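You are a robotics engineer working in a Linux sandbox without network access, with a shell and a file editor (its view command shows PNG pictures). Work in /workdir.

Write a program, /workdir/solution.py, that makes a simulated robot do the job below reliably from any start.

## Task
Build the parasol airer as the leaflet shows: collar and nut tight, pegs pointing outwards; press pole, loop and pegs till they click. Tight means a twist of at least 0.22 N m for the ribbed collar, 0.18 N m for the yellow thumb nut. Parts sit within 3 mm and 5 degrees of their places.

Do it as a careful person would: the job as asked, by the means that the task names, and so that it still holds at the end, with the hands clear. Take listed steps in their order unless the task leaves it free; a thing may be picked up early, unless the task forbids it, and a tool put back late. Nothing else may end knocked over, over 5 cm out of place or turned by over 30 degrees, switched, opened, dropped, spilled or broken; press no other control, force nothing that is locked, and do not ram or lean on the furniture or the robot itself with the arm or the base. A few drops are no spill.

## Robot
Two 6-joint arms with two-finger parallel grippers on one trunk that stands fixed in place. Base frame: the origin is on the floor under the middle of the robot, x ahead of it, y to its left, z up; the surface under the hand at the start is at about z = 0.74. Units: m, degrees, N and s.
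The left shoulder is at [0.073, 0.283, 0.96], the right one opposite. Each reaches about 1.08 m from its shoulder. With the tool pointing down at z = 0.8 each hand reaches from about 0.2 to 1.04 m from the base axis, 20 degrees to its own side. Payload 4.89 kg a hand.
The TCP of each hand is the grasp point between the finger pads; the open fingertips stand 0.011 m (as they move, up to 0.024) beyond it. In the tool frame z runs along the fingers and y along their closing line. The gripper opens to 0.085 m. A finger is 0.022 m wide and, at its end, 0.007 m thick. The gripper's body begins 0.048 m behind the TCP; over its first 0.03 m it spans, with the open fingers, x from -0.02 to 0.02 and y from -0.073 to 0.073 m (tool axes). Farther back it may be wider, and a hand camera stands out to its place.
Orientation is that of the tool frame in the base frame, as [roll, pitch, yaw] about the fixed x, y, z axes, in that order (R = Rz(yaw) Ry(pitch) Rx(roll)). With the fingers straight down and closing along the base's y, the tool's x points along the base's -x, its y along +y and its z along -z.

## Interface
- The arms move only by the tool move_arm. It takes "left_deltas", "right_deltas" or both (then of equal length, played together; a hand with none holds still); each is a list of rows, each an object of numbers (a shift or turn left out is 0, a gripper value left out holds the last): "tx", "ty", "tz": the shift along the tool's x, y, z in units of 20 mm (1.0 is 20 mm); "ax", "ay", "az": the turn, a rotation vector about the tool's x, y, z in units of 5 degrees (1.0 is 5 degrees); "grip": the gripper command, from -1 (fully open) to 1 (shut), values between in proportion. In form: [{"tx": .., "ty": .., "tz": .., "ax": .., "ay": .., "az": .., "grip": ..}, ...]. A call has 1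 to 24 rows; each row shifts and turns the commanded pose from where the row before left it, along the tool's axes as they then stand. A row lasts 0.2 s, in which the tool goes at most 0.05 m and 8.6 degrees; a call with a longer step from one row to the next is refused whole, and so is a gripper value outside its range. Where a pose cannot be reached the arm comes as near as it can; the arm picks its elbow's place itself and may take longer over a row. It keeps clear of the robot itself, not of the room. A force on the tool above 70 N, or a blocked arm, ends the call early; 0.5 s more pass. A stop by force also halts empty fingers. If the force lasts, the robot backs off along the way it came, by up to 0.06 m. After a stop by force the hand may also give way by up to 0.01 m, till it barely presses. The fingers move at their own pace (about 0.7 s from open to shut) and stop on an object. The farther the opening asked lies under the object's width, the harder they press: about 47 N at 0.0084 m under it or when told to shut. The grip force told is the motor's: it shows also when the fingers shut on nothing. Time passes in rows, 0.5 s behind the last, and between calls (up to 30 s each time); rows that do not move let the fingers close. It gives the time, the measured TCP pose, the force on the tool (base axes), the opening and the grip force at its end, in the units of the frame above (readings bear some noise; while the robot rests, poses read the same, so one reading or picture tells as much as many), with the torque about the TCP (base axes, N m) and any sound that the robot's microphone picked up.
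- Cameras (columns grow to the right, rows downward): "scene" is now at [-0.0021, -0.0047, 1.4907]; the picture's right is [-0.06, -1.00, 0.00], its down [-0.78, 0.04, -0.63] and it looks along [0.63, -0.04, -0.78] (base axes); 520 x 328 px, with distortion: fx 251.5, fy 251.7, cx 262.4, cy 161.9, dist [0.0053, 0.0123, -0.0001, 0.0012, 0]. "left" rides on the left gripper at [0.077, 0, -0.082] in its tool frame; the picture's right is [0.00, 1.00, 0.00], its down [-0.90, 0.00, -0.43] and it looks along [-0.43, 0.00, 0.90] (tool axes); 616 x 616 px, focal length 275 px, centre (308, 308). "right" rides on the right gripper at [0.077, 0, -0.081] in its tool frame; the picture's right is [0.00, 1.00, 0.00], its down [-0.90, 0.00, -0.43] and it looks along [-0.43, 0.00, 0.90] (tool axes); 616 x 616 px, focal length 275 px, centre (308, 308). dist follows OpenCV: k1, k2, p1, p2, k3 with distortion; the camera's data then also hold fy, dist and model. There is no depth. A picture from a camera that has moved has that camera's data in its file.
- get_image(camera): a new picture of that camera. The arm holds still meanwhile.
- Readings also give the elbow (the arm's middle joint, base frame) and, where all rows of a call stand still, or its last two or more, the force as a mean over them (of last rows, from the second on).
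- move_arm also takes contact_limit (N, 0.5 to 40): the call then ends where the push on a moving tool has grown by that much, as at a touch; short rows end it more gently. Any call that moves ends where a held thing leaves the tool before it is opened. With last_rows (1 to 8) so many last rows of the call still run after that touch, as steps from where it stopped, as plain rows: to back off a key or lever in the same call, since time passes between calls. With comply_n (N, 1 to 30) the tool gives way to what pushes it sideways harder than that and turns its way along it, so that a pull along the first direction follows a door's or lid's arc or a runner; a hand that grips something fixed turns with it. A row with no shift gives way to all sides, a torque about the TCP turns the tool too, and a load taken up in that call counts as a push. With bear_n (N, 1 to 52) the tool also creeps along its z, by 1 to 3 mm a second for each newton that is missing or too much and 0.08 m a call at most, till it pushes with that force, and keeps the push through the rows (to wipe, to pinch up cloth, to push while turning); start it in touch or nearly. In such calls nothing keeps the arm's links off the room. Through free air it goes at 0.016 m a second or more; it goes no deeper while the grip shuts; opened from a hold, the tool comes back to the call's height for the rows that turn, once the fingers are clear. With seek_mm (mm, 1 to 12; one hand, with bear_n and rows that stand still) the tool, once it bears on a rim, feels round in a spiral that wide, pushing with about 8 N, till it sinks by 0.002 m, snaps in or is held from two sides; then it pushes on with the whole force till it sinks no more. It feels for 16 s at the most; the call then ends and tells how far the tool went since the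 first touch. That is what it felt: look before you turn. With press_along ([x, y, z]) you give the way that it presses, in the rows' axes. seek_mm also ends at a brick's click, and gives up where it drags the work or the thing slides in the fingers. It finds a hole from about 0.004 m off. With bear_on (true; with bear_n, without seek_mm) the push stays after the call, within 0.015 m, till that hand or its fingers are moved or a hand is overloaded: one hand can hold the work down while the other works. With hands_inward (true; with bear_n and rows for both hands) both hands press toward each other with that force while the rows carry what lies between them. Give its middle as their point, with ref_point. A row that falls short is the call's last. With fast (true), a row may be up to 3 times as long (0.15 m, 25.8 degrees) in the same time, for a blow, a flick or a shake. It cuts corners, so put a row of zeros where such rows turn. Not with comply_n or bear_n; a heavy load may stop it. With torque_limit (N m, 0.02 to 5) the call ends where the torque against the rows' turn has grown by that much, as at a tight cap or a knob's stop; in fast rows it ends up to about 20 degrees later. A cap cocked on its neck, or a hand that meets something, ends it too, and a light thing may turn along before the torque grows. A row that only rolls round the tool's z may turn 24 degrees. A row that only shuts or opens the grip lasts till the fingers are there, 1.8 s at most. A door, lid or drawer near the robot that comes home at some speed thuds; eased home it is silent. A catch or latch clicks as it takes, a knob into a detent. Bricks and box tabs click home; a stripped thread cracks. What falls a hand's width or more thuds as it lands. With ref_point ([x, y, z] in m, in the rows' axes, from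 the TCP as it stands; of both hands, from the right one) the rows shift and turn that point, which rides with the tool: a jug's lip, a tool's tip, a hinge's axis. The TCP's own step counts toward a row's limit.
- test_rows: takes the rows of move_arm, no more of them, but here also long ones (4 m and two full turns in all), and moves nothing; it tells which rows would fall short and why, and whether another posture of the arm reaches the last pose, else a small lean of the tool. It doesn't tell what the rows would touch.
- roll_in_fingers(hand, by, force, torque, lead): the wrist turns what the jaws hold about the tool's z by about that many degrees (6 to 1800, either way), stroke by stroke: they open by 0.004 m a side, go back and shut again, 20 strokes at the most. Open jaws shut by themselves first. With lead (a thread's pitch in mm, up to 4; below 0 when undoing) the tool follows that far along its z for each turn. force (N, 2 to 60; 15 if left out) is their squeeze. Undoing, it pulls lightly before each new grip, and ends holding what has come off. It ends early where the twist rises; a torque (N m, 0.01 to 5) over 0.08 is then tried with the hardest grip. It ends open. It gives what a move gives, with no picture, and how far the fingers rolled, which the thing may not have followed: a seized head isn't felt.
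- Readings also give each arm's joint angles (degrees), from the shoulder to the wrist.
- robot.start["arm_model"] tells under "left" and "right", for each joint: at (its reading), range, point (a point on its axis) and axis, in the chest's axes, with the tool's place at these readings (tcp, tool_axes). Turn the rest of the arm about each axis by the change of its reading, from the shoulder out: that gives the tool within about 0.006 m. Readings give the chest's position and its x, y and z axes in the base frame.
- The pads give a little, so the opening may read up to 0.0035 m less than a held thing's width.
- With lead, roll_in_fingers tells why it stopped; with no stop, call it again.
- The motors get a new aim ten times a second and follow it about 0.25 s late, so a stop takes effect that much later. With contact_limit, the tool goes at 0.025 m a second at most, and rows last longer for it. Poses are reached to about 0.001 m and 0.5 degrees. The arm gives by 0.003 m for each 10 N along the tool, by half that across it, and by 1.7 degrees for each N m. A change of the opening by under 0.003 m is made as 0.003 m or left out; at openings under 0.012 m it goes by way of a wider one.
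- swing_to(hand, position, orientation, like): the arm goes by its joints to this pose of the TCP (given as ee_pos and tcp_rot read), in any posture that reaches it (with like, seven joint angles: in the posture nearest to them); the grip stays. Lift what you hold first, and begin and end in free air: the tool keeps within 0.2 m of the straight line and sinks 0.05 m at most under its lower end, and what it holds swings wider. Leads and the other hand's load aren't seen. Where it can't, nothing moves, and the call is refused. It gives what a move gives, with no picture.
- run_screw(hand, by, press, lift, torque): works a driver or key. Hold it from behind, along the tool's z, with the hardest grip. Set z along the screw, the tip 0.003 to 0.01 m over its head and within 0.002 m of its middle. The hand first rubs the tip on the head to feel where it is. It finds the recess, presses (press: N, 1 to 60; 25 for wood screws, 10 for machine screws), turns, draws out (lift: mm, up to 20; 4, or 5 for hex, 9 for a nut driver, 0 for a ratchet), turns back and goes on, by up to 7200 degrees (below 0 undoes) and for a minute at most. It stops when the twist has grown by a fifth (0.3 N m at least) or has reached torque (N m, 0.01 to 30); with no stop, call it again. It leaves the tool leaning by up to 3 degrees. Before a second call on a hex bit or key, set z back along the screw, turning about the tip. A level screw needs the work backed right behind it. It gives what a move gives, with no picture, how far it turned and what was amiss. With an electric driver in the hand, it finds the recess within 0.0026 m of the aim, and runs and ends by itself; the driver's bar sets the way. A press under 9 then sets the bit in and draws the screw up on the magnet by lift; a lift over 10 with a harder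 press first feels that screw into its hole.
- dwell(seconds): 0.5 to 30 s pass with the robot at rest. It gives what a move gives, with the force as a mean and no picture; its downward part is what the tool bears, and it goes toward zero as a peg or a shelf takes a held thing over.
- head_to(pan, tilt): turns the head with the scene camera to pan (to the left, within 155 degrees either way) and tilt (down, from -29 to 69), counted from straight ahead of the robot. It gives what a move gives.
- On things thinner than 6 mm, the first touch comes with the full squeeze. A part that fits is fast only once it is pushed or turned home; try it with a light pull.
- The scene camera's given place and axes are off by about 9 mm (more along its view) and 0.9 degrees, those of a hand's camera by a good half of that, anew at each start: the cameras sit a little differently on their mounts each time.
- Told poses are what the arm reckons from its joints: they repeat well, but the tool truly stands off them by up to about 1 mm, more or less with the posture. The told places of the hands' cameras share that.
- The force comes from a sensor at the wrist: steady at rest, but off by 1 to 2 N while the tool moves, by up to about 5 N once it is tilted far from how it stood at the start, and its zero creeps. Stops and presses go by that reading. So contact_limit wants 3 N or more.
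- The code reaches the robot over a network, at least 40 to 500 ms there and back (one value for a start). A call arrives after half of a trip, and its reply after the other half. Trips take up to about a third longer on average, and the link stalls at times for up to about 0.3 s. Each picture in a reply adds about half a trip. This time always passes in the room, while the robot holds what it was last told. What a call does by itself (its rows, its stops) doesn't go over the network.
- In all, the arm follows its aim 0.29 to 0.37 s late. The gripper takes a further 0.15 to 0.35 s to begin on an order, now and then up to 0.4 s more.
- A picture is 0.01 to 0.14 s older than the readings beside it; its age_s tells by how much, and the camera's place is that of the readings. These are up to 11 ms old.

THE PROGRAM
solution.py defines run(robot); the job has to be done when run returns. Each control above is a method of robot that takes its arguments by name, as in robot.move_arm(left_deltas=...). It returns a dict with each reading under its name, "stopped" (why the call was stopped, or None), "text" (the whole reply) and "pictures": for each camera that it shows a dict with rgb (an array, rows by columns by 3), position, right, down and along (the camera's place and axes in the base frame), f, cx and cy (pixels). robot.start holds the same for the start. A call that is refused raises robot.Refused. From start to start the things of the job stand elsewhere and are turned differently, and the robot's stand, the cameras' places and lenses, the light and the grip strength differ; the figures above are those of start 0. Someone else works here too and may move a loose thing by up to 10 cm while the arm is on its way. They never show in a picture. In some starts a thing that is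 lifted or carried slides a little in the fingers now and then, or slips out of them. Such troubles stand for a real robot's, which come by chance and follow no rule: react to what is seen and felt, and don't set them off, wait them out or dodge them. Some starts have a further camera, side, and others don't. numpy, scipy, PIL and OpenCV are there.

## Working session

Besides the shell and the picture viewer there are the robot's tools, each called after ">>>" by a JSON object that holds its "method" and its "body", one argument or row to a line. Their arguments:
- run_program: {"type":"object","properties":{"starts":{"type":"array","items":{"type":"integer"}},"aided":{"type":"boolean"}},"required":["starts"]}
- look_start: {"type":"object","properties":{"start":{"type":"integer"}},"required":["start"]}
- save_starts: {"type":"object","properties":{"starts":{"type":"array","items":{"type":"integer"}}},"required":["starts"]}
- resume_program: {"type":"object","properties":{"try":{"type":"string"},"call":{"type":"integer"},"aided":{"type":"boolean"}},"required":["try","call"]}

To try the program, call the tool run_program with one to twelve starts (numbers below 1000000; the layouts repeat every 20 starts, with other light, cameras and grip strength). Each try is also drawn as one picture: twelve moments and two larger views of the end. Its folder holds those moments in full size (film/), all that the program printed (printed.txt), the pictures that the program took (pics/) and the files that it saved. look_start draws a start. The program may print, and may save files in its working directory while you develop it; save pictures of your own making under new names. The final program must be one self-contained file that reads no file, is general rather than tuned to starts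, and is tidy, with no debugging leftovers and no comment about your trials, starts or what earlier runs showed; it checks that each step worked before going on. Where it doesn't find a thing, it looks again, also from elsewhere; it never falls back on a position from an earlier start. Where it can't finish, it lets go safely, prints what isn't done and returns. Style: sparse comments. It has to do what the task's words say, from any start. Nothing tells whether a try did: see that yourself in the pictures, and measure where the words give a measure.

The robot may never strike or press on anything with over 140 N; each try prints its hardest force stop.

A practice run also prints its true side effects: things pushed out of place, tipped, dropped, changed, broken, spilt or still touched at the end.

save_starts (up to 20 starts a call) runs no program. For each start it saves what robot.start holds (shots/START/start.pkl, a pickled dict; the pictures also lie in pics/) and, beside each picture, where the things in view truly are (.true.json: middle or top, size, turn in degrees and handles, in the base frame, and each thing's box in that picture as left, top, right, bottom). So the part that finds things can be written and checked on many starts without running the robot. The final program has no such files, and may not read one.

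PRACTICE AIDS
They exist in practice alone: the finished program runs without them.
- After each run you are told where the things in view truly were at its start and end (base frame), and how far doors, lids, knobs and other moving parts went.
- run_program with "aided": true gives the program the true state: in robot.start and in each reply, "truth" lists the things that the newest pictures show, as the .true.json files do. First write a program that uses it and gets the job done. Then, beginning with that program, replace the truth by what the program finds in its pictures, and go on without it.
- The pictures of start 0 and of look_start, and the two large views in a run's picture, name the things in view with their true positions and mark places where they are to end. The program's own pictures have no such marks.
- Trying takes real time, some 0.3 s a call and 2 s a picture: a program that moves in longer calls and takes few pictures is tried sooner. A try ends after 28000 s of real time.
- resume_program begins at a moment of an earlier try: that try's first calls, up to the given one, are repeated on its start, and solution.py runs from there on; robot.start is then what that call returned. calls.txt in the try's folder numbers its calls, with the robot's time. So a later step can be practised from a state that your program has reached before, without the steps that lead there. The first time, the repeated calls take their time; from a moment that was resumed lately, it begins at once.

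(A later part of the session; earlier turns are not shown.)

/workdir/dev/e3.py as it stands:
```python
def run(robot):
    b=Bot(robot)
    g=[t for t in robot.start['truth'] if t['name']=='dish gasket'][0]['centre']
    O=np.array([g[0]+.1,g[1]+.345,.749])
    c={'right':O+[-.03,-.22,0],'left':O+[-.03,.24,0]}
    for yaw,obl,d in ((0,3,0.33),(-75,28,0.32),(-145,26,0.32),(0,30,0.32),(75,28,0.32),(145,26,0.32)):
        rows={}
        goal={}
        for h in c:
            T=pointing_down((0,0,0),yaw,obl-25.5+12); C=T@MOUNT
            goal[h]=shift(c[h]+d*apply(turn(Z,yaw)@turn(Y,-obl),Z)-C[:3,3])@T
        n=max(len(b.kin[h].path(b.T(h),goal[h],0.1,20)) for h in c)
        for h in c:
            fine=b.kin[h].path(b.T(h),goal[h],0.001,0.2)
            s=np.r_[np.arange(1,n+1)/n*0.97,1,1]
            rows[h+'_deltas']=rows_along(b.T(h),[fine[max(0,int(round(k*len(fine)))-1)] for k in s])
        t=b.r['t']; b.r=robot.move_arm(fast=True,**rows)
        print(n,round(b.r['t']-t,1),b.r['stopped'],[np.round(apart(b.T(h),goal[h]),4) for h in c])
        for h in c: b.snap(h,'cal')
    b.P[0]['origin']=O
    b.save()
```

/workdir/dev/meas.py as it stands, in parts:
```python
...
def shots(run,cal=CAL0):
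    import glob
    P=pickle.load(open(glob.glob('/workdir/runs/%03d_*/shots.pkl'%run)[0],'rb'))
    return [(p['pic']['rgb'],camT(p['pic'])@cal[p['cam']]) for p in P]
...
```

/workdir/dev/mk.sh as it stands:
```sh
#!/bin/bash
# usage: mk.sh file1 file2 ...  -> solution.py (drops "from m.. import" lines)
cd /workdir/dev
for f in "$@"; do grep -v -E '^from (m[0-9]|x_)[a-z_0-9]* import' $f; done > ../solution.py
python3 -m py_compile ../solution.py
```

>>> {"method": "run_program", "body": {
  "starts": [1,2,3,8],
  "aided": true
}}

```text
start 1: the program ran to its end; ended at 18 s after 18 calls; force stops 0; side effects: none; picture: runs/007_start1/film.png
truly, at the start (base frame, m): drip dish middle [0.77, -0.285, 0.758], turned -90.0 degrees; dish gasket middle [0.635, -0.335, 0.761], turned -90.0 degrees; slotted hub middle [0.601, -0.162, 0.76], turned -164.0 degrees; airer arm middle [0.547, 0.236, 0.755], turned 74.0 degrees; airer arm middle [0.775, 0.335, 0.77], turned 0.0 degrees; airer arm middle [0.775, 0.298, 0.77], turned 0.0 degrees; airer arm middle [0.775, 0.261, 0.77], turned 0.0 degrees; airer arm middle [0.677, 0.22, 0.761], turned -92.0 degrees; airer arm middle [0.815, 0.157, 0.756], turned -174.0 degrees; clamp disc middle [0.567, -0.24, 0.761], turned -90.0 degrees; ribbed collar middle [0.805, -0.123, 0.757], turned 66.0 degrees; six-sided pole middle [0.57, 0.007, 0.769], turned 97.0 degrees; clip-on peg middle [0.84, 0.218, 0.756], turned -1.0 degrees; clip-on peg middle [0.545, 0.386, 0.756], turned -144.0 degrees; clip-on peg middle [0.678, 0.321, 0.762], turned -125.0 degrees; clip-on peg middle [0.627, 0.26, 0.795], turned -180.0 degrees
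truly, at the end (base frame, m): drip dish middle [0.77, -0.285, 0.758], turned -90.0 degrees; dish gasket middle [0.635, -0.335, 0.761], turned -90.0 degrees; slotted hub middle [0.601, -0.162, 0.76], turned -164.0 degrees; airer arm middle [0.547, 0.236, 0.755], turned 74.0 degrees; airer arm middle [0.775, 0.335, 0.77], turned 0.0 degrees; airer arm middle [0.775, 0.298, 0.77], turned 0.0 degrees; airer arm middle [0.775, 0.261, 0.77], turned 0.0 degrees; airer arm middle [0.677, 0.22, 0.761], turned -92.0 degrees; airer arm middle [0.815, 0.157, 0.756], turned -174.0 degrees; clamp disc middle [0.567, -0.24, 0.761], turned -90.0 degrees; ribbed collar middle [0.805, -0.123, 0.757], turned 66.0 degrees; six-sided pole middle [0.57, 0.007, 0.769], turned 97.0 degrees; clip-on peg middle [0.84, 0.218, 0.756], turned -1.0 degrees; clip-on peg middle [0.545, 0.386, 0.756], turned -144.0 degrees; clip-on peg middle [0.678, 0.321, 0.762], turned -125.0 degrees; clip-on peg middle [0.627, 0.26, 0.795], turned -180.0 degrees
3 1.8 None [array([0.0009, 0.2236]), array([0.0007, 0.2236])]
4 2.9 None [array([0.0009, 0.2   ]), array([0.001, 0.1  ])]
4 2.9 None [array([0.0006, 0.4251]), array([0.0006, 0.2853])]
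8 3.8 None [array([3.000e-04, 5.319e-01]), array([0.0005, 0.2593])]
4 2.9 None [array([0.0006, 0.2829]), array([0.0005, 0.2645])]
4 2.9 None [array([0.0009, 0.262 ]), array([0.0002, 0.1   ])]

start 2: the program ran to its end; ended at 23 s after 18 calls; force stops 0; side effects: none; picture: runs/007_start2/film.png
truly, at the start (base frame, m): drip dish middle [0.62, -0.235, 0.758], turned -90.0 degrees; dish gasket middle [0.485, -0.285, 0.761], turned -90.0 degrees; slotted hub middle [0.617, -0.097, 0.76], turned -35.0 degrees; airer arm middle [0.625, 0.422, 0.77], turned 0.0 degrees; airer arm middle [0.625, 0.385, 0.77], turned 0.0 degrees; airer arm middle [0.625, 0.348, 0.77], turned 0.0 degrees; airer arm middle [0.625, 0.311, 0.77], turned 0.0 degrees; airer arm middle [0.625, 0.274, 0.77], turned 0.0 degrees; airer arm middle [0.625, 0.237, 0.77], turned 0.0 degrees; clamp disc middle [0.417, -0.19, 0.761], turned -90.0 degrees; ribbed collar middle [0.49, -0.195, 0.757], turned -90.0 degrees; six-sided pole middle [0.42, 0.057, 0.769], turned 98.0 degrees; clip-on peg middle [0.385, 0.406, 0.754], turned 134.0 degrees; clip-on peg middle [0.384, 0.286, 0.754], turned 92.0 degrees; clip-on peg middle [0.543, 0.357, 0.756], turned -167.0 degrees; clip-on peg middle [0.453, 0.295, 0.756], turned -5.0 degrees
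truly, at the end (base frame, m): drip dish middle [0.62, -0.235, 0.758], turned -90.0 degrees; dish gasket middle [0.485, -0.285, 0.761], turned -90.0 degrees; slotted hub middle [0.617, -0.097, 0.76], turned -35.0 degrees; airer arm middle [0.625, 0.422, 0.77], turned 0.0 degrees; airer arm middle [0.625, 0.385, 0.77], turned 0.0 degrees; airer arm middle [0.625, 0.348, 0.77], turned 0.0 degrees; airer arm middle [0.625, 0.311, 0.77], turned 0.0 degrees; airer arm middle [0.625, 0.274, 0.77], turned 0.0 degrees; airer arm middle [0.625, 0.237, 0.77], turned 0.0 degrees; clamp disc middle [0.417, -0.19, 0.761], turned -90.0 degrees; ribbed collar middle [0.49, -0.195, 0.757], turned -90.0 degrees; six-sided pole middle [0.42, 0.057, 0.769], turned 98.0 degrees; clip-on peg middle [0.385, 0.406, 0.754], turned 134.0 degrees; clip-on peg middle [0.384, 0.286, 0.754], turned 92.0 degrees; clip-on peg middle [0.543, 0.357, 0.756], turned -167.0 degrees; clip-on peg middle [0.453, 0.295, 0.756], turned -5.0 degrees
3 1.9 None [array([0.0006, 0.2236]), array([0.0004, 0.1835])]
4 3.6 None [array([0.0005, 0.3162]), array([0.0006, 0.2236])]
4 3.7 None [array([0.0006, 0.4486]), array([0.0007, 0.1252])]
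8 4.5 None [array([3.e-04, 5.e-01]), array([0.0012, 0.2803])]
4 3.6 None [array([0.0011, 0.6167]), array([0.0007, 0.2236])]
4 3.7 None [array([0.0009, 0.4875]), array([0.0007, 0.4033])]

start 3: the program ran to its end; ended at 16 s after 18 calls; force stops 0; side effects: none; picture: runs/007_start3/film.png
truly, at the start (base frame, m): drip dish middle [0.67, -0.285, 0.758], turned -90.0 degrees; dish gasket middle [0.535, -0.335, 0.761], turned -90.0 degrees; slotted hub middle [0.475, -0.155, 0.76], turned -90.0 degrees; airer arm middle [0.675, 0.372, 0.77], turned 0.0 degrees; airer arm middle [0.675, 0.335, 0.77], turned 0.0 degrees; airer arm middle [0.568, 0.263, 0.755], turned 90.0 degrees; airer arm middle [0.675, 0.261, 0.77], turned 0.0 degrees; airer arm middle [0.675, 0.224, 0.77], turned 0.0 degrees; airer arm middle [0.675, 0.187, 0.77], turned 0.0 degrees; clamp disc middle [0.467, -0.24, 0.761], turned -90.0 degrees; ribbed collar middle [0.634, -0.152, 0.757], turned -34.0 degrees; six-sided pole middle [0.47, 0.007, 0.769], turned 97.0 degrees; clip-on peg middle [0.515, 0.378, 0.756], turned -175.0 degrees; clip-on peg middle [0.445, 0.362, 0.756], turned 20.0 degrees; clip-on peg middle [0.527, 0.298, 0.795], turned -180.0 degrees; clip-on peg middle [0.482, 0.255, 0.756], turned -133.0 degrees
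truly, at the end (base frame, m): drip dish middle [0.67, -0.285, 0.758], turned -90.0 degrees; dish gasket middle [0.535, -0.335, 0.761], turned -90.0 degrees; slotted hub middle [0.475, -0.155, 0.76], turned -90.0 degrees; airer arm middle [0.675, 0.372, 0.77], turned 0.0 degrees; airer arm middle [0.675, 0.335, 0.77], turned 0.0 degrees; airer arm middle [0.568, 0.263, 0.755], turned 90.0 degrees; airer arm middle [0.675, 0.261, 0.77], turned 0.0 degrees; airer arm middle [0.675, 0.224, 0.77], turned 0.0 degrees; airer arm middle [0.675, 0.187, 0.77], turned 0.0 degrees; clamp disc middle [0.467, -0.24, 0.761], turned -90.0 degrees; ribbed collar middle [0.634, -0.152, 0.757], turned -34.0 degrees; six-sided pole middle [0.47, 0.007, 0.769], turned 97.0 degrees; clip-on peg middle [0.515, 0.378, 0.756], turned -175.0 degrees; clip-on peg middle [0.445, 0.362, 0.756], turned 20.0 degrees; clip-on peg middle [0.527, 0.298, 0.795], turned -180.0 degrees; clip-on peg middle [0.482, 0.255, 0.756], turned -133.0 degrees
3 1.7 None [array([0.0007, 0.1   ]), array([0.0003, 0.1414])]
4 2.6 None [array([0.0009, 0.2235]), array([0.0006, 0.1414])]
4 2.7 None [array([2.000e-04, 2.359e-01]), array([3.000e-04, 4.472e-01])]
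8 3.4 None [array([4.000e-04, 4.869e-01]), array([0.0008, 0.3606])]
4 2.7 None [array([2.000e-04, 3.162e-01]), array([0.0005, 0.2915])]
4 2.6 None [array([0.0003, 0.2   ]), array([0.0013, 0.2621])]

start 8: the program ran to its end; ended at 22 s after 18 calls; force stops 0; side effects: none; picture: runs/007_start8/film.png
truly, at the start (base frame, m): drip dish middle [0.77, -0.285, 0.758], turned -90.0 degrees; dish gasket middle [0.635, -0.335, 0.761], turned -90.0 degrees; slotted hub middle [0.616, -0.149, 0.76], turned 20.0 degrees; airer arm middle [0.775, 0.372, 0.77], turned 0.0 degrees; airer arm middle [0.775, 0.335, 0.77], turned 0.0 degrees; airer arm middle [0.552, 0.281, 0.755], turned -79.0 degrees; airer arm middle [0.671, 0.365, 0.758], turned 88.0 degrees; airer arm middle [0.775, 0.224, 0.77], turned 0.0 degrees; airer arm middle [0.759, 0.107, 0.755], turned 1.0 degrees; clamp disc middle [0.567, -0.24, 0.761], turned -90.0 degrees; ribbed collar middle [0.64, -0.245, 0.757], turned -90.0 degrees; six-sided pole middle [0.57, 0.007, 0.769], turned 97.0 degrees; clip-on peg middle [0.825, 0.288, 0.761], turned 1.0 degrees; clip-on peg middle [0.602, 0.328, 0.754], turned -7.0 degrees; clip-on peg middle [0.763, 0.281, 0.756], turned -164.0 degrees; clip-on peg middle [0.688, 0.261, 0.756], turned -173.0 degrees
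truly, at the end (base frame, m): drip dish middle [0.77, -0.285, 0.758], turned -90.0 degrees; dish gasket middle [0.635, -0.335, 0.761], turned -90.0 degrees; slotted hub middle [0.616, -0.149, 0.76], turned 20.0 degrees; airer arm middle [0.775, 0.372, 0.77], turned 0.0 degrees; airer arm middle [0.775, 0.335, 0.77], turned 0.0 degrees; airer arm middle [0.552, 0.281, 0.755], turned -79.0 degrees; airer arm middle [0.671, 0.365, 0.758], turned 88.0 degrees; airer arm middle [0.775, 0.224, 0.77], turned 0.0 degrees; airer arm middle [0.759, 0.107, 0.755], turned 1.0 degrees; clamp disc middle [0.567, -0.24, 0.761], turned -90.0 degrees; ribbed collar middle [0.64, -0.245, 0.757], turned -90.0 degrees; six-sided pole middle [0.57, 0.007, 0.769], turned 97.0 degrees; clip-on peg middle [0.825, 0.288, 0.761], turned 1.0 degrees; clip-on peg middle [0.602, 0.328, 0.754], turned -7.0 degrees; clip-on peg middle [0.763, 0.281, 0.756], turned -164.0 degrees; clip-on peg middle [0.688, 0.261, 0.756], turned -173.0 degrees
3 1.9 None [array([0.0003, 0.1414]), array([0.0004, 0.2236])]
4 3.5 None [array([0.0004, 0.3162]), array([0.0009, 0.3164])]
4 3.5 None [array([3.000e-04, 3.162e-01]), array([0.0006, 0.3225])]
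8 4.4 None [array([0.001 , 0.3183]), array([0.001 , 0.2236])]
4 3.3 None [array([0.0006, 0.3164]), array([0.0009, 0.3161])]
4 3.5 None [array([0.0007, 0.4472]), array([0.0011, 0.2267])]
```

```bash
cd /workdir; ls -l --time-style=full-iso runs/0{07,08,09,10}*/{solution.py,shots.pkl}
```

```text
-rw-r--r-- 1 agent agent 13696489 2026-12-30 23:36:58.962053912 +0000 runs/007_start1/shots.pkl
-rw-r--r-- 1 agent agent     9616 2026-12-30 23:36:32.020316098 +0000 runs/007_start1/solution.py
-rw-r--r-- 1 agent agent 13696489 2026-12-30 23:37:06.822054200 +0000 runs/007_start2/shots.pkl
-rw-r--r-- 1 agent agent     9616 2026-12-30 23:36:32.700036028 +0000 runs/007_start2/solution.py
-rw-r--r-- 1 agent agent 13696489 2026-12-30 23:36:59.526053933 +0000 runs/007_start3/shots.pkl
-rw-r--r-- 1 agent agent     9616 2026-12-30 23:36:32.370169838 +0000 runs/007_start3/solution.py
-rw-r--r-- 1 agent agent 13696489 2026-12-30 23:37:04.614054119 +0000 runs/007_start8/shots.pkl
-rw-r--r-- 1 agent agent     9616 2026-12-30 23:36:32.615206723 +0000 runs/007_start8/solution.pyls: cannot access 'runs/008*/solution.py': No such file or directory
ls: cannot access 'runs/008*/shots.pkl': No such file or directory
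ls: cannot access 'runs/009*/solution.py': No such file or directory
ls: cannot access 'runs/009*/shots.pkl': No such file or directory
ls: cannot access 'runs/010*/solution.py': No such file or directory
ls: cannot access 'runs/010*/shots.pkl': No such file or directory
```

```bash
cd /workdir/dev
sed -i '/print(n,round/d' e3.py; ./mk.sh m1_geom.py x_simple.py e3.py; df -h /workdir | tail -1
```

```text
/dev/vda        252G  1.7G   80G   3% /
```

>>> {"method": "run_program", "body": {
  "starts": [4,5,6,7,9,10,11,12,13,14,15,16],
  "aided": true
}}

```text
start 4: the program ran to its end; ended at 14 s after 18 calls; force stops 0; side effects: none; picture: runs/008_start4/film.png
truly, at the start (base frame, m): drip dish middle [0.77, -0.385, 0.758], turned -90.0 degrees; dish gasket middle [0.635, -0.435, 0.761], turned -90.0 degrees; slotted hub middle [0.575, -0.255, 0.76], turned -90.0 degrees; airer arm middle [0.775, 0.272, 0.77], turned 0.0 degrees; airer arm middle [0.775, 0.235, 0.77], turned 0.0 degrees; airer arm middle [0.775, 0.198, 0.77], turned 0.0 degrees; airer arm middle [0.775, 0.161, 0.77], turned 0.0 degrees; airer arm middle [0.566, 0.151, 0.755], turned 109.0 degrees; airer arm middle [0.775, 0.087, 0.77], turned 0.0 degrees; clamp disc middle [0.567, -0.34, 0.761], turned -90.0 degrees; ribbed collar middle [0.695, -0.231, 0.757], turned 15.0 degrees; six-sided pole middle [0.57, -0.093, 0.769], turned 97.0 degrees; clip-on peg middle [0.672, 0.196, 0.754], turned 48.0 degrees; clip-on peg middle [0.627, 0.236, 0.795], turned -180.0 degrees; clip-on peg middle [0.678, 0.27, 0.756], turned -164.0 degrees; clip-on peg middle [0.602, 0.128, 0.757], turned -26.0 degrees
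truly, at the end (base frame, m): drip dish middle [0.77, -0.385, 0.758], turned -90.0 degrees; dish gasket middle [0.635, -0.435, 0.761], turned -90.0 degrees; slotted hub middle [0.575, -0.255, 0.76], turned -90.0 degrees; airer arm middle [0.775, 0.272, 0.77], turned 0.0 degrees; airer arm middle [0.775, 0.235, 0.77], turned 0.0 degrees; airer arm middle [0.775, 0.198, 0.77], turned 0.0 degrees; airer arm middle [0.775, 0.161, 0.77], turned 0.0 degrees; airer arm middle [0.566, 0.151, 0.755], turned 109.0 degrees; airer arm middle [0.775, 0.087, 0.77], turned 0.0 degrees; clamp disc middle [0.567, -0.34, 0.761], turned -90.0 degrees; ribbed collar middle [0.695, -0.231, 0.757], turned 15.0 degrees; six-sided pole middle [0.57, -0.093, 0.769], turned 97.0 degrees; clip-on peg middle [0.672, 0.196, 0.754], turned 48.0 degrees; clip-on peg middle [0.627, 0.236, 0.795], turned -180.0 degrees; clip-on peg middle [0.678, 0.27, 0.756], turned -164.0 degrees; clip-on peg middle [0.602, 0.128, 0.757], turned -26.0 degrees

start 5: the program ran to its end; ended at 20 s after 18 calls; force stops 0; side effects: none; picture: runs/008_start5/film.png
truly, at the start (base frame, m): drip dish middle [0.898, -0.45, 0.758], turned -168.0 degrees; dish gasket middle [0.685, -0.485, 0.761], turned -90.0 degrees; slotted hub middle [0.625, -0.305, 0.76], turned -90.0 degrees; airer arm middle [0.606, 0.14, 0.755], turned -44.0 degrees; airer arm middle [0.857, 0.198, 0.77], turned -8.0 degrees; airer arm middle [0.825, 0.148, 0.77], turned 0.0 degrees; airer arm middle [0.825, 0.111, 0.77], turned 0.0 degrees; airer arm middle [0.825, 0.074, 0.77], turned 0.0 degrees; airer arm middle [0.825, 0.037, 0.77], turned 0.0 degrees; clamp disc middle [0.617, -0.39, 0.761], turned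 -90.0 degrees; ribbed collar middle [0.808, -0.267, 0.757], turned -158.0 degrees; six-sided pole middle [0.62, -0.143, 0.769], turned 98.0 degrees; clip-on peg middle [0.624, 0.198, 0.756], turned -98.0 degrees; clip-on peg middle [0.677, 0.186, 0.795], turned -180.0 degrees; clip-on peg middle [0.677, 0.148, 0.795], turned -180.0 degrees; clip-on peg middle [0.663, 0.078, 0.754], turned 118.0 degrees
truly, at the end (base frame, m): drip dish middle [0.898, -0.45, 0.758], turned -168.0 degrees; dish gasket middle [0.685, -0.485, 0.761], turned -90.0 degrees; slotted hub middle [0.625, -0.305, 0.76], turned -90.0 degrees; airer arm middle [0.606, 0.14, 0.755], turned -44.0 degrees; airer arm middle [0.857, 0.198, 0.77], turned -8.0 degrees; airer arm middle [0.825, 0.148, 0.77], turned 0.0 degrees; airer arm middle [0.825, 0.111, 0.77], turned 0.0 degrees; airer arm middle [0.825, 0.074, 0.77], turned 0.0 degrees; airer arm middle [0.825, 0.037, 0.77], turned 0.0 degrees; clamp disc middle [0.617, -0.39, 0.761], turned -90.0 degrees; ribbed collar middle [0.808, -0.267, 0.757], turned -158.0 degrees; six-sided pole middle [0.62, -0.143, 0.769], turned 98.0 degrees; clip-on peg middle [0.624, 0.198, 0.756], turned -98.0 degrees; clip-on peg middle [0.677, 0.186, 0.795], turned -180.0 degrees; clip-on peg middle [0.677, 0.148, 0.795], turned -180.0 degrees; clip-on peg middle [0.663, 0.078, 0.754], turned 118.0 degrees

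start 6: the program ran to its end; ended at 19 s after 18 calls; force stops 0; side effects: none; picture: runs/008_start6/film.png
truly, at the start (base frame, m): drip dish middle [0.67, -0.335, 0.758], turned -90.0 degrees; dish gasket middle [0.535, -0.385, 0.761], turned -90.0 degrees; slotted hub middle [0.717, -0.208, 0.76], turned -8.0 degrees; airer arm middle [0.675, 0.322, 0.77], turned 0.0 degrees; airer arm middle [0.721, 0.292, 0.769], turned 179.0 degrees; airer arm middle [0.675, 0.248, 0.77], turned 0.0 degrees; airer arm middle [0.565, 0.118, 0.755], turned 86.0 degrees; airer arm middle [0.675, 0.174, 0.77], turned 0.0 degrees; airer arm middle [0.675, 0.137, 0.77], turned 0.0 degrees; clamp disc middle [0.467, -0.29, 0.761], turned -90.0 degrees; ribbed collar middle [0.54, -0.295, 0.757], turned -90.0 degrees; six-sided pole middle [0.47, -0.043, 0.769], turned 99.0 degrees; clip-on peg middle [0.442, 0.338, 0.755], turned 50.0 degrees; clip-on peg middle [0.505, 0.303, 0.756], turned 49.0 degrees; clip-on peg middle [0.439, 0.181, 0.756], turned -12.0 degrees; clip-on peg middle [0.586, 0.312, 0.756], turned -170.0 degrees
truly, at the end (base frame, m): drip dish middle [0.67, -0.335, 0.758], turned -90.0 degrees; dish gasket middle [0.535, -0.385, 0.761], turned -90.0 degrees; slotted hub middle [0.717, -0.208, 0.76], turned -8.0 degrees; airer arm middle [0.675, 0.322, 0.77], turned 0.0 degrees; airer arm middle [0.721, 0.292, 0.769], turned 179.0 degrees; airer arm middle [0.675, 0.248, 0.77], turned 0.0 degrees; airer arm middle [0.565, 0.118, 0.755], turned 86.0 degrees; airer arm middle [0.675, 0.174, 0.77], turned 0.0 degrees; airer arm middle [0.675, 0.137, 0.77], turned 0.0 degrees; clamp disc middle [0.467, -0.29, 0.761], turned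 -90.0 degrees; ribbed collar middle [0.54, -0.295, 0.757], turned -90.0 degrees; six-sided pole middle [0.47, -0.043, 0.769], turned 99.0 degrees; clip-on peg middle [0.442, 0.338, 0.755], turned 50.0 degrees; clip-on peg middle [0.505, 0.303, 0.756], turned 49.0 degrees; clip-on peg middle [0.439, 0.181, 0.756], turned -12.0 degrees; clip-on peg middle [0.586, 0.312, 0.756], turned -170.0 degrees

start 7: the program ran to its end; ended at 13 s after 18 calls; force stops 0; side effects: none; picture: runs/008_start7/film.png
truly, at the start (base frame, m): drip dish middle [0.824, -0.255, 0.758], turned 9.0 degrees; dish gasket middle [0.635, -0.285, 0.761], turned -90.0 degrees; slotted hub middle [0.665, -0.191, 0.76], turned 176.0 degrees; airer arm middle [0.775, 0.422, 0.77], turned 0.0 degrees; airer arm middle [0.775, 0.385, 0.77], turned 0.0 degrees; airer arm middle [0.775, 0.348, 0.77], turned 0.0 degrees; airer arm middle [0.775, 0.311, 0.77], turned 0.0 degrees; airer arm middle [0.588, 0.287, 0.755], turned 92.0 degrees; airer arm middle [0.783, 0.236, 0.755], turned -80.0 degrees; clamp disc middle [0.567, -0.19, 0.761], turned -90.0 degrees; ribbed collar middle [0.67, -0.103, 0.757], turned -171.0 degrees; six-sided pole middle [0.57, 0.057, 0.769], turned 98.0 degrees; clip-on peg middle [0.627, 0.424, 0.795], turned -180.0 degrees; clip-on peg middle [0.627, 0.386, 0.795], turned -180.0 degrees; clip-on peg middle [0.677, 0.355, 0.756], turned -12.0 degrees; clip-on peg middle [0.668, 0.404, 0.756], turned -5.0 degrees
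truly, at the end (base frame, m): drip dish middle [0.824, -0.255, 0.758], turned 9.0 degrees; dish gasket middle [0.635, -0.285, 0.761], turned -90.0 degrees; slotted hub middle [0.665, -0.191, 0.76], turned 176.0 degrees; airer arm middle [0.775, 0.422, 0.77], turned 0.0 degrees; airer arm middle [0.775, 0.385, 0.77], turned 0.0 degrees; airer arm middle [0.775, 0.348, 0.77], turned 0.0 degrees; airer arm middle [0.775, 0.311, 0.77], turned 0.0 degrees; airer arm middle [0.588, 0.287, 0.755], turned 92.0 degrees; airer arm middle [0.783, 0.236, 0.755], turned -80.0 degrees; clamp disc middle [0.567, -0.19, 0.761], turned -90.0 degrees; ribbed collar middle [0.67, -0.103, 0.757], turned -171.0 degrees; six-sided pole middle [0.57, 0.057, 0.769], turned 98.0 degrees; clip-on peg middle [0.627, 0.424, 0.795], turned -180.0 degrees; clip-on peg middle [0.627, 0.386, 0.795], turned -180.0 degrees; clip-on peg middle [0.677, 0.355, 0.756], turned -12.0 degrees; clip-on peg middle [0.668, 0.404, 0.756], turned -5.0 degrees

start 9: the program ran to its end; ended at 15 s after 18 calls; force stops 0; side effects: none; picture: runs/008_start9/film.png
truly, at the start (base frame, m): drip dish middle [0.62, -0.285, 0.758], turned -90.0 degrees; dish gasket middle [0.485, -0.335, 0.761], turned -90.0 degrees; slotted hub middle [0.509, -0.114, 0.76], turned -72.0 degrees; airer arm middle [0.625, 0.372, 0.77], turned 0.0 degrees; airer arm middle [0.625, 0.335, 0.77], turned 0.0 degrees; airer arm middle [0.422, 0.261, 0.755], turned 105.0 degrees; airer arm middle [0.625, 0.261, 0.77], turned 0.0 degrees; airer arm middle [0.625, 0.224, 0.77], turned 0.0 degrees; airer arm middle [0.666, 0.145, 0.756], turned 165.0 degrees; clamp disc middle [0.417, -0.24, 0.761],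 turned -90.0 degrees; ribbed collar middle [0.49, -0.245, 0.757], turned -90.0 degrees; six-sided pole middle [0.42, 0.007, 0.769], turned 97.0 degrees; clip-on peg middle [0.521, 0.229, 0.756], turned 164.0 degrees; clip-on peg middle [0.488, 0.362, 0.756], turned 67.0 degrees; clip-on peg middle [0.477, 0.298, 0.795], turned -180.0 degrees; clip-on peg middle [0.477, 0.26, 0.795], turned -180.0 degrees
truly, at the end (base frame, m): drip dish middle [0.62, -0.285, 0.758], turned -90.0 degrees; dish gasket middle [0.485, -0.335, 0.761], turned -90.0 degrees; slotted hub middle [0.509, -0.114, 0.76], turned -72.0 degrees; airer arm middle [0.625, 0.372, 0.77], turned 0.0 degrees; airer arm middle [0.625, 0.335, 0.77], turned 0.0 degrees; airer arm middle [0.422, 0.261, 0.755], turned 105.0 degrees; airer arm middle [0.625, 0.261, 0.77], turned 0.0 degrees; airer arm middle [0.625, 0.224, 0.77], turned 0.0 degrees; airer arm middle [0.666, 0.145, 0.756], turned 165.0 degrees; clamp disc middle [0.417, -0.24, 0.761], turned -90.0 degrees; ribbed collar middle [0.49, -0.245, 0.757], turned -90.0 degrees; six-sided pole middle [0.42, 0.007, 0.769], turned 97.0 degrees; clip-on peg middle [0.521, 0.229, 0.756], turned 164.0 degrees; clip-on peg middle [0.488, 0.362, 0.756], turned 67.0 degrees; clip-on peg middle [0.477, 0.298, 0.795], turned -180.0 degrees; clip-on peg middle [0.477, 0.26, 0.795], turned -180.0 degrees

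start 10: the program ran to its end; ended at 17 s after 18 calls; force stops 0; side effects: none; picture: runs/008_start10/film.png
truly, at the start (base frame, m): drip dish middle [0.77, -0.235, 0.758], turned -90.0 degrees; dish gasket middle [0.635, -0.285, 0.761], turned -90.0 degrees; slotted hub middle [0.731, -0.089, 0.76], turned 91.0 degrees; airer arm middle [0.586, 0.362, 0.755], turned -158.0 degrees; airer arm middle [0.744, 0.426, 0.768], turned 15.0 degrees; airer arm middle [0.679, 0.253, 0.755], turned 98.0 degrees; airer arm middle [0.835, 0.348, 0.762], turned -14.0 degrees; airer arm middle [0.775, 0.274, 0.77], turned 0.0 degrees; airer arm middle [0.797, 0.169, 0.755], turned 139.0 degrees; clamp disc middle [0.567, -0.19, 0.761], turned -90.0 degrees; ribbed collar middle [0.64, -0.195, 0.757], turned -90.0 degrees; six-sided pole middle [0.57, 0.057, 0.769], turned 98.0 degrees; clip-on peg middle [0.84, 0.403, 0.756], turned -168.0 degrees; clip-on peg middle [0.572, 0.29, 0.756], turned 160.0 degrees; clip-on peg middle [0.627, 0.348, 0.795], turned -180.0 degrees; clip-on peg middle [0.627, 0.31, 0.795], turned -180.0 degrees
truly, at the end (base frame, m): drip dish middle [0.77, -0.235, 0.758], turned -90.0 degrees; dish gasket middle [0.635, -0.285, 0.761], turned -90.0 degrees; slotted hub middle [0.731, -0.089, 0.76], turned 91.0 degrees; airer arm middle [0.586, 0.362, 0.755], turned -158.0 degrees; airer arm middle [0.744, 0.426, 0.768], turned 15.0 degrees; airer arm middle [0.679, 0.253, 0.755], turned 98.0 degrees; airer arm middle [0.835, 0.348, 0.762], turned -14.0 degrees; airer arm middle [0.775, 0.274, 0.77], turned 0.0 degrees; airer arm middle [0.797, 0.169, 0.755], turned 139.0 degrees; clamp disc middle [0.567,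 -0.19, 0.761], turned -90.0 degrees; ribbed collar middle [0.64, -0.195, 0.757], turned -90.0 degrees; six-sided pole middle [0.57, 0.057, 0.769], turned 98.0 degrees; clip-on peg middle [0.84, 0.403, 0.756], turned -168.0 degrees; clip-on peg middle [0.572, 0.29, 0.756], turned 160.0 degrees; clip-on peg middle [0.627, 0.348, 0.795], turned -180.0 degrees; clip-on peg middle [0.627, 0.31, 0.795], turned -180.0 degrees

start 11: the program ran to its end; ended at 17 s after 18 calls; force stops 0; side effects: none; picture: runs/008_start11/film.png
truly, at the start (base frame, m): drip dish middle [0.782, -0.306, 0.758], turned -82.0 degrees; dish gasket middle [0.635, -0.335, 0.761], turned -90.0 degrees; slotted hub middle [0.762, -0.125, 0.76], turned -99.0 degrees; airer arm middle [0.798, 0.365, 0.77], turned 69.0 degrees; airer arm middle [0.684, 0.292, 0.761], turned -99.0 degrees; airer arm middle [0.558, 0.36, 0.755], turned -82.0 degrees; airer arm middle [0.775, 0.261, 0.77], turned 0.0 degrees; airer arm middle [0.775, 0.224, 0.77], turned 0.0 degrees; airer arm middle [0.876, 0.183, 0.746], turned -96.0 degrees; clamp disc middle [0.567, -0.24, 0.761], turned -90.0 degrees; ribbed collar middle [0.64, -0.245, 0.757], turned -90.0 degrees; six-sided pole middle [0.57, 0.007, 0.769], turned 98.0 degrees; clip-on peg middle [0.608, 0.385, 0.756], turned -85.0 degrees; clip-on peg middle [0.684, 0.418, 0.752], turned 72.0 degrees; clip-on peg middle [0.627, 0.298, 0.795], turned -180.0 degrees; clip-on peg middle [0.627, 0.26, 0.795], turned -180.0 degrees
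truly, at the end (base frame, m): drip dish middle [0.782, -0.306, 0.758], turned -82.0 degrees; dish gasket middle [0.635, -0.335, 0.761], turned -90.0 degrees; slotted hub middle [0.762, -0.125, 0.76], turned -99.0 degrees; airer arm middle [0.798, 0.365, 0.77], turned 69.0 degrees; airer arm middle [0.684, 0.292, 0.761], turned -99.0 degrees; airer arm middle [0.558, 0.36, 0.755], turned -82.0 degrees; airer arm middle [0.775, 0.261, 0.77], turned 0.0 degrees; airer arm middle [0.775, 0.224, 0.77], turned 0.0 degrees; airer arm middle [0.876, 0.183, 0.746], turned -96.0 degrees; clamp disc middle [0.567, -0.24, 0.761], turned -90.0 degrees; ribbed collar middle [0.64, -0.245, 0.757], turned -90.0 degrees; six-sided pole middle [0.57, 0.007, 0.769], turned 98.0 degrees; clip-on peg middle [0.608, 0.385, 0.756], turned -85.0 degrees; clip-on peg middle [0.684, 0.418, 0.752], turned 72.0 degrees; clip-on peg middle [0.627, 0.298, 0.795], turned -180.0 degrees; clip-on peg middle [0.627, 0.26, 0.795], turned -180.0 degrees

start 12: the program ran to its end; ended at 13 s after 18 calls; force stops 0; side effects: none; picture: runs/008_start12/film.png
truly, at the start (base frame, m): drip dish middle [0.67, -0.235, 0.758], turned -90.0 degrees; dish gasket middle [0.535, -0.285, 0.761], turned -90.0 degrees; slotted hub middle [0.475, -0.105, 0.76], turned -90.0 degrees; airer arm middle [0.668, 0.421, 0.754], turned 88.0 degrees; airer arm middle [0.47, 0.362, 0.755], turned -87.0 degrees; airer arm middle [0.441, 0.432, 0.754], turned 48.0 degrees; airer arm middle [0.675, 0.311, 0.77], turned 0.0 degrees; airer arm middle [0.675, 0.274, 0.77], turned 0.0 degrees; airer arm middle [0.654, 0.158, 0.755], turned -21.0 degrees; clamp disc middle [0.467, -0.19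, 0.761], turned -90.0 degrees; ribbed collar middle [0.665, -0.079, 0.757], turned -124.0 degrees; six-sided pole middle [0.47, 0.057, 0.769], turned 97.0 degrees; clip-on peg middle [0.58, 0.408, 0.756], turned -146.0 degrees; clip-on peg middle [0.583, 0.295, 0.756], turned -6.0 degrees; clip-on peg middle [0.727, 0.361, 0.762], turned -44.0 degrees; clip-on peg middle [0.527, 0.31, 0.795], turned -180.0 degrees
truly, at the end (base frame, m): drip dish middle [0.67, -0.235, 0.758], turned -90.0 degrees; dish gasket middle [0.535, -0.285, 0.761], turned -90.0 degrees; slotted hub middle [0.475, -0.105, 0.76], turned -90.0 degrees; airer arm middle [0.668, 0.421, 0.754], turned 88.0 degrees; airer arm middle [0.47, 0.362, 0.755], turned -87.0 degrees; airer arm middle [0.441, 0.432, 0.754], turned 48.0 degrees; airer arm middle [0.675, 0.311, 0.77], turned 0.0 degrees; airer arm middle [0.675, 0.274, 0.77], turned 0.0 degrees; airer arm middle [0.654, 0.158, 0.755], turned -21.0 degrees; clamp disc middle [0.467, -0.19, 0.761], turned -90.0 degrees; ribbed collar middle [0.665, -0.079, 0.757], turned -124.0 degrees; six-sided pole middle [0.47, 0.057, 0.769], turned 97.0 degrees; clip-on peg middle [0.58, 0.408, 0.756], turned -146.0 degrees; clip-on peg middle [0.583, 0.295, 0.756], turned -6.0 degrees; clip-on peg middle [0.727, 0.361, 0.762], turned -44.0 degrees; clip-on peg middle [0.527, 0.31, 0.795], turned -180.0 degrees

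start 13: the program ran to its end; ended at 16 s after 18 calls; force stops 0; side effects: none; picture: runs/008_start13/film.png
truly, at the start (base frame, m): drip dish middle [0.72, -0.335, 0.758], turned -90.0 degrees; dish gasket middle [0.585, -0.385, 0.761], turned -90.0 degrees; slotted hub middle [0.541, -0.2, 0.76], turned 25.0 degrees; airer arm middle [0.782, 0.325, 0.754], turned 128.0 degrees; airer arm middle [0.725, 0.285, 0.77], turned 0.0 degrees; airer arm middle [0.725, 0.248, 0.77], turned 0.0 degrees; airer arm middle [0.619, 0.154, 0.755], turned 83.0 degrees; airer arm middle [0.725, 0.174, 0.77], turned 0.0 degrees; airer arm middle [0.825, 0.105, 0.748], turned -90.0 degrees; clamp disc middle [0.517, -0.29, 0.761], turned -90.0 degrees; ribbed collar middle [0.655, -0.184, 0.757], turned 135.0 degrees; six-sided pole middle [0.52, -0.043, 0.769], turned 97.0 degrees; clip-on peg middle [0.607, 0.346, 0.752], turned -23.0 degrees; clip-on peg middle [0.525, 0.17, 0.756], turned -129.0 degrees; clip-on peg middle [0.483, 0.273, 0.754], turned 60.0 degrees; clip-on peg middle [0.51, 0.232, 0.756], turned -135.0 degrees
truly, at the end (base frame, m): drip dish middle [0.72, -0.335, 0.758], turned -90.0 degrees; dish gasket middle [0.585, -0.385, 0.761], turned -90.0 degrees; slotted hub middle [0.541, -0.2, 0.76], turned 25.0 degrees; airer arm middle [0.782, 0.325, 0.754], turned 128.0 degrees; airer arm middle [0.725, 0.285, 0.77], turned 0.0 degrees; airer arm middle [0.725, 0.248, 0.77], turned 0.0 degrees; airer arm middle [0.619, 0.154, 0.755], turned 83.0 degrees; airer arm middle [0.725, 0.174, 0.77], turned 0.0 degrees; airer arm middle [0.825, 0.105, 0.748], turned -90.0 degrees; clamp disc middle [0.517, -0.29, 0.761],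 turned -90.0 degrees; ribbed collar middle [0.655, -0.184, 0.757], turned 135.0 degrees; six-sided pole middle [0.52, -0.043, 0.769], turned 97.0 degrees; clip-on peg middle [0.607, 0.346, 0.752], turned -23.0 degrees; clip-on peg middle [0.525, 0.17, 0.756], turned -129.0 degrees; clip-on peg middle [0.483, 0.273, 0.754], turned 60.0 degrees; clip-on peg middle [0.51, 0.232, 0.756], turned -135.0 degrees

start 14: the program ran to its end; ended at 17 s after 18 calls; force stops 0; side effects: none; picture: runs/008_start14/film.png
truly, at the start (base frame, m): drip dish middle [0.757, -0.406, 0.758], turned -81.0 degrees; dish gasket middle [0.535, -0.435, 0.761], turned -90.0 degrees; slotted hub middle [0.475, -0.255, 0.76], turned -90.0 degrees; airer arm middle [0.66, 0.277, 0.754], turned 95.0 degrees; airer arm middle [0.675, 0.235, 0.77], turned 0.0 degrees; airer arm middle [0.675, 0.198, 0.77], turned 0.0 degrees; airer arm middle [0.675, 0.161, 0.77], turned 0.0 degrees; airer arm middle [0.675, 0.124, 0.77], turned 0.0 degrees; airer arm middle [0.675, 0.087, 0.77], turned 0.0 degrees; clamp disc middle [0.467, -0.34, 0.761], turned -90.0 degrees; ribbed collar middle [0.579, -0.34, 0.757], turned 52.0 degrees; six-sided pole middle [0.47, -0.093, 0.769], turned 98.0 degrees; clip-on peg middle [0.512, 0.267, 0.756], turned -115.0 degrees; clip-on peg middle [0.583, 0.215, 0.756], turned 11.0 degrees; clip-on peg middle [0.553, 0.147, 0.756], turned 32.0 degrees; clip-on peg middle [0.446, 0.206, 0.756], turned 110.0 degrees
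truly, at the end (base frame, m): drip dish middle [0.757, -0.406, 0.758], turned -81.0 degrees; dish gasket middle [0.535, -0.435, 0.761], turned -90.0 degrees; slotted hub middle [0.475, -0.255, 0.76], turned -90.0 degrees; airer arm middle [0.66, 0.277, 0.754], turned 95.0 degrees; airer arm middle [0.675, 0.235, 0.77], turned 0.0 degrees; airer arm middle [0.675, 0.198, 0.77], turned 0.0 degrees; airer arm middle [0.675, 0.161, 0.77], turned 0.0 degrees; airer arm middle [0.675, 0.124, 0.77], turned 0.0 degrees; airer arm middle [0.675, 0.087, 0.77], turned 0.0 degrees; clamp disc middle [0.467, -0.34, 0.761], turned -90.0 degrees; ribbed collar middle [0.579, -0.34, 0.757], turned 52.0 degrees; six-sided pole middle [0.47, -0.093, 0.769], turned 98.0 degrees; clip-on peg middle [0.512, 0.267, 0.756], turned -115.0 degrees; clip-on peg middle [0.583, 0.215, 0.756], turned 11.0 degrees; clip-on peg middle [0.553, 0.147, 0.756], turned 32.0 degrees; clip-on peg middle [0.446, 0.206, 0.756], turned 110.0 degrees

start 15: the program ran to its end; ended at 14 s after 18 calls; force stops 0; side effects: none; picture: runs/008_start15/film.png
truly, at the start (base frame, m): drip dish middle [0.62, -0.285, 0.758], turned -90.0 degrees; dish gasket middle [0.485, -0.335, 0.761], turned -90.0 degrees; slotted hub middle [0.589, -0.117, 0.76], turned -167.0 degrees; airer arm middle [0.625, 0.372, 0.77], turned 0.0 degrees; airer arm middle [0.625, 0.335, 0.77], turned 0.0 degrees; airer arm middle [0.625, 0.298, 0.77], turned 0.0 degrees; airer arm middle [0.625, 0.261, 0.77], turned 0.0 degrees; airer arm middle [0.625, 0.224, 0.77], turned 0.0 degrees; airer arm middle [0.574, 0.13, 0.755], turned -9.0 degrees; clamp disc middle [0.417, -0.24, 0.761], turned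 -90.0 degrees; ribbed collar middle [0.49, -0.245, 0.757], turned -90.0 degrees; six-sided pole middle [0.42, 0.007, 0.769], turned 98.0 degrees; clip-on peg middle [0.521, 0.226, 0.756], turned 157.0 degrees; clip-on peg middle [0.387, 0.23, 0.754], turned 140.0 degrees; clip-on peg middle [0.392, 0.303, 0.75], turned -91.0 degrees; clip-on peg middle [0.522, 0.319, 0.756], turned 161.0 degrees
truly, at the end (base frame, m): drip dish middle [0.62, -0.285, 0.758], turned -90.0 degrees; dish gasket middle [0.485, -0.335, 0.761], turned -90.0 degrees; slotted hub middle [0.589, -0.117, 0.76], turned -167.0 degrees; airer arm middle [0.625, 0.372, 0.77], turned 0.0 degrees; airer arm middle [0.625, 0.335, 0.77], turned 0.0 degrees; airer arm middle [0.625, 0.298, 0.77], turned 0.0 degrees; airer arm middle [0.625, 0.261, 0.77], turned 0.0 degrees; airer arm middle [0.625, 0.224, 0.77], turned 0.0 degrees; airer arm middle [0.574, 0.13, 0.755], turned -9.0 degrees; clamp disc middle [0.417, -0.24, 0.761], turned -90.0 degrees; ribbed collar middle [0.49, -0.245, 0.757], turned -90.0 degrees; six-sided pole middle [0.42, 0.007, 0.769], turned 98.0 degrees; clip-on peg middle [0.521, 0.226, 0.756], turned 157.0 degrees; clip-on peg middle [0.387, 0.23, 0.754], turned 140.0 degrees; clip-on peg middle [0.392, 0.303, 0.75], turned -91.0 degrees; clip-on peg middle [0.522, 0.319, 0.756], turned 161.0 degrees

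start 16: the program ran to its end; ended at 16 s after 18 calls; force stops 0; side effects: none; picture: runs/008_start16/film.png
truly, at the start (base frame, m): drip dish middle [0.67, -0.285, 0.758], turned -90.0 degrees; dish gasket middle [0.535, -0.335, 0.761], turned -90.0 degrees; slotted hub middle [0.475, -0.155, 0.76], turned -90.0 degrees; airer arm middle [0.696, 0.381, 0.754], turned 70.0 degrees; airer arm middle [0.581, 0.232, 0.761], turned -95.0 degrees; airer arm middle [0.675, 0.298, 0.77], turned 0.0 degrees; airer arm middle [0.675, 0.261, 0.77], turned 0.0 degrees; airer arm middle [0.425, 0.183, 0.753], turned 81.0 degrees; airer arm middle [0.642, 0.169, 0.755], turned 15.0 degrees; clamp disc middle [0.467, -0.24, 0.761], turned -90.0 degrees; ribbed collar middle [0.54, -0.245, 0.757], turned -90.0 degrees; six-sided pole middle [0.47, 0.007, 0.769], turned 96.0 degrees; clip-on peg middle [0.581, 0.38, 0.756], turned -8.0 degrees; clip-on peg middle [0.527, 0.336, 0.795], turned -180.0 degrees; clip-on peg middle [0.469, 0.342, 0.756], turned 177.0 degrees; clip-on peg middle [0.482, 0.299, 0.756], turned 22.0 degrees
truly, at the end (base frame, m): drip dish middle [0.67, -0.285, 0.758], turned -90.0 degrees; dish gasket middle [0.535, -0.335, 0.761], turned -90.0 degrees; slotted hub middle [0.475, -0.155, 0.76], turned -90.0 degrees; airer arm middle [0.696, 0.381, 0.754], turned 70.0 degrees; airer arm middle [0.581, 0.232, 0.761], turned -95.0 degrees; airer arm middle [0.675, 0.298, 0.77], turned 0.0 degrees; airer arm middle [0.675, 0.261, 0.77], turned 0.0 degrees; airer arm middle [0.425, 0.183, 0.753], turned 81.0 degrees; airer arm middle [0.642, 0.169, 0.755], turned 15.0 degrees; clamp disc middle [0.467, -0.24, 0.761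], turned -90.0 degrees; ribbed collar middle [0.54, -0.245, 0.757], turned -90.0 degrees; six-sided pole middle [0.47, 0.007, 0.769], turned 96.0 degrees; clip-on peg middle [0.581, 0.38, 0.756], turned -8.0 degrees; clip-on peg middle [0.527, 0.336, 0.795], turned -180.0 degrees; clip-on peg middle [0.469, 0.342, 0.756], turned 177.0 degrees; clip-on peg middle [0.482, 0.299, 0.756], turned 22.0 degrees
```

```bash
cd /workdir; ls -l --time-style=full-iso runs/008*/{solution.py,shots.pkl} | awk '{print substr($7,1,8),$9}' | paste - -
```

```text
23:39:44 runs/008_start10/shots.pkl	23:39:15 runs/008_start10/solution.py
23:39:46 runs/008_start11/shots.pkl	23:39:17 runs/008_start11/solution.py
23:38:27 runs/008_start12/shots.pkl	23:38:00 runs/008_start12/solution.py
23:38:33 runs/008_start13/shots.pkl	23:38:00 runs/008_start13/solution.py
23:39:13 runs/008_start14/shots.pkl	23:38:40 runs/008_start14/solution.py
23:38:28 runs/008_start15/shots.pkl	23:37:58 runs/008_start15/solution.py
23:38:33 runs/008_start16/shots.pkl	23:38:01 runs/008_start16/solution.py
23:39:44 runs/008_start4/shots.pkl	23:39:18 runs/008_start4/solution.py
23:39:18 runs/008_start5/shots.pkl	23:38:42 runs/008_start5/solution.py
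23:39:49 runs/008_start6/shots.pkl	23:39:18 runs/008_start6/solution.py
23:39:07 runs/008_start7/shots.pkl	23:38:39 runs/008_start7/solution.py
23:39:14 runs/008_start9/shots.pkl	23:38:42 runs/008_start9/solution.py
```

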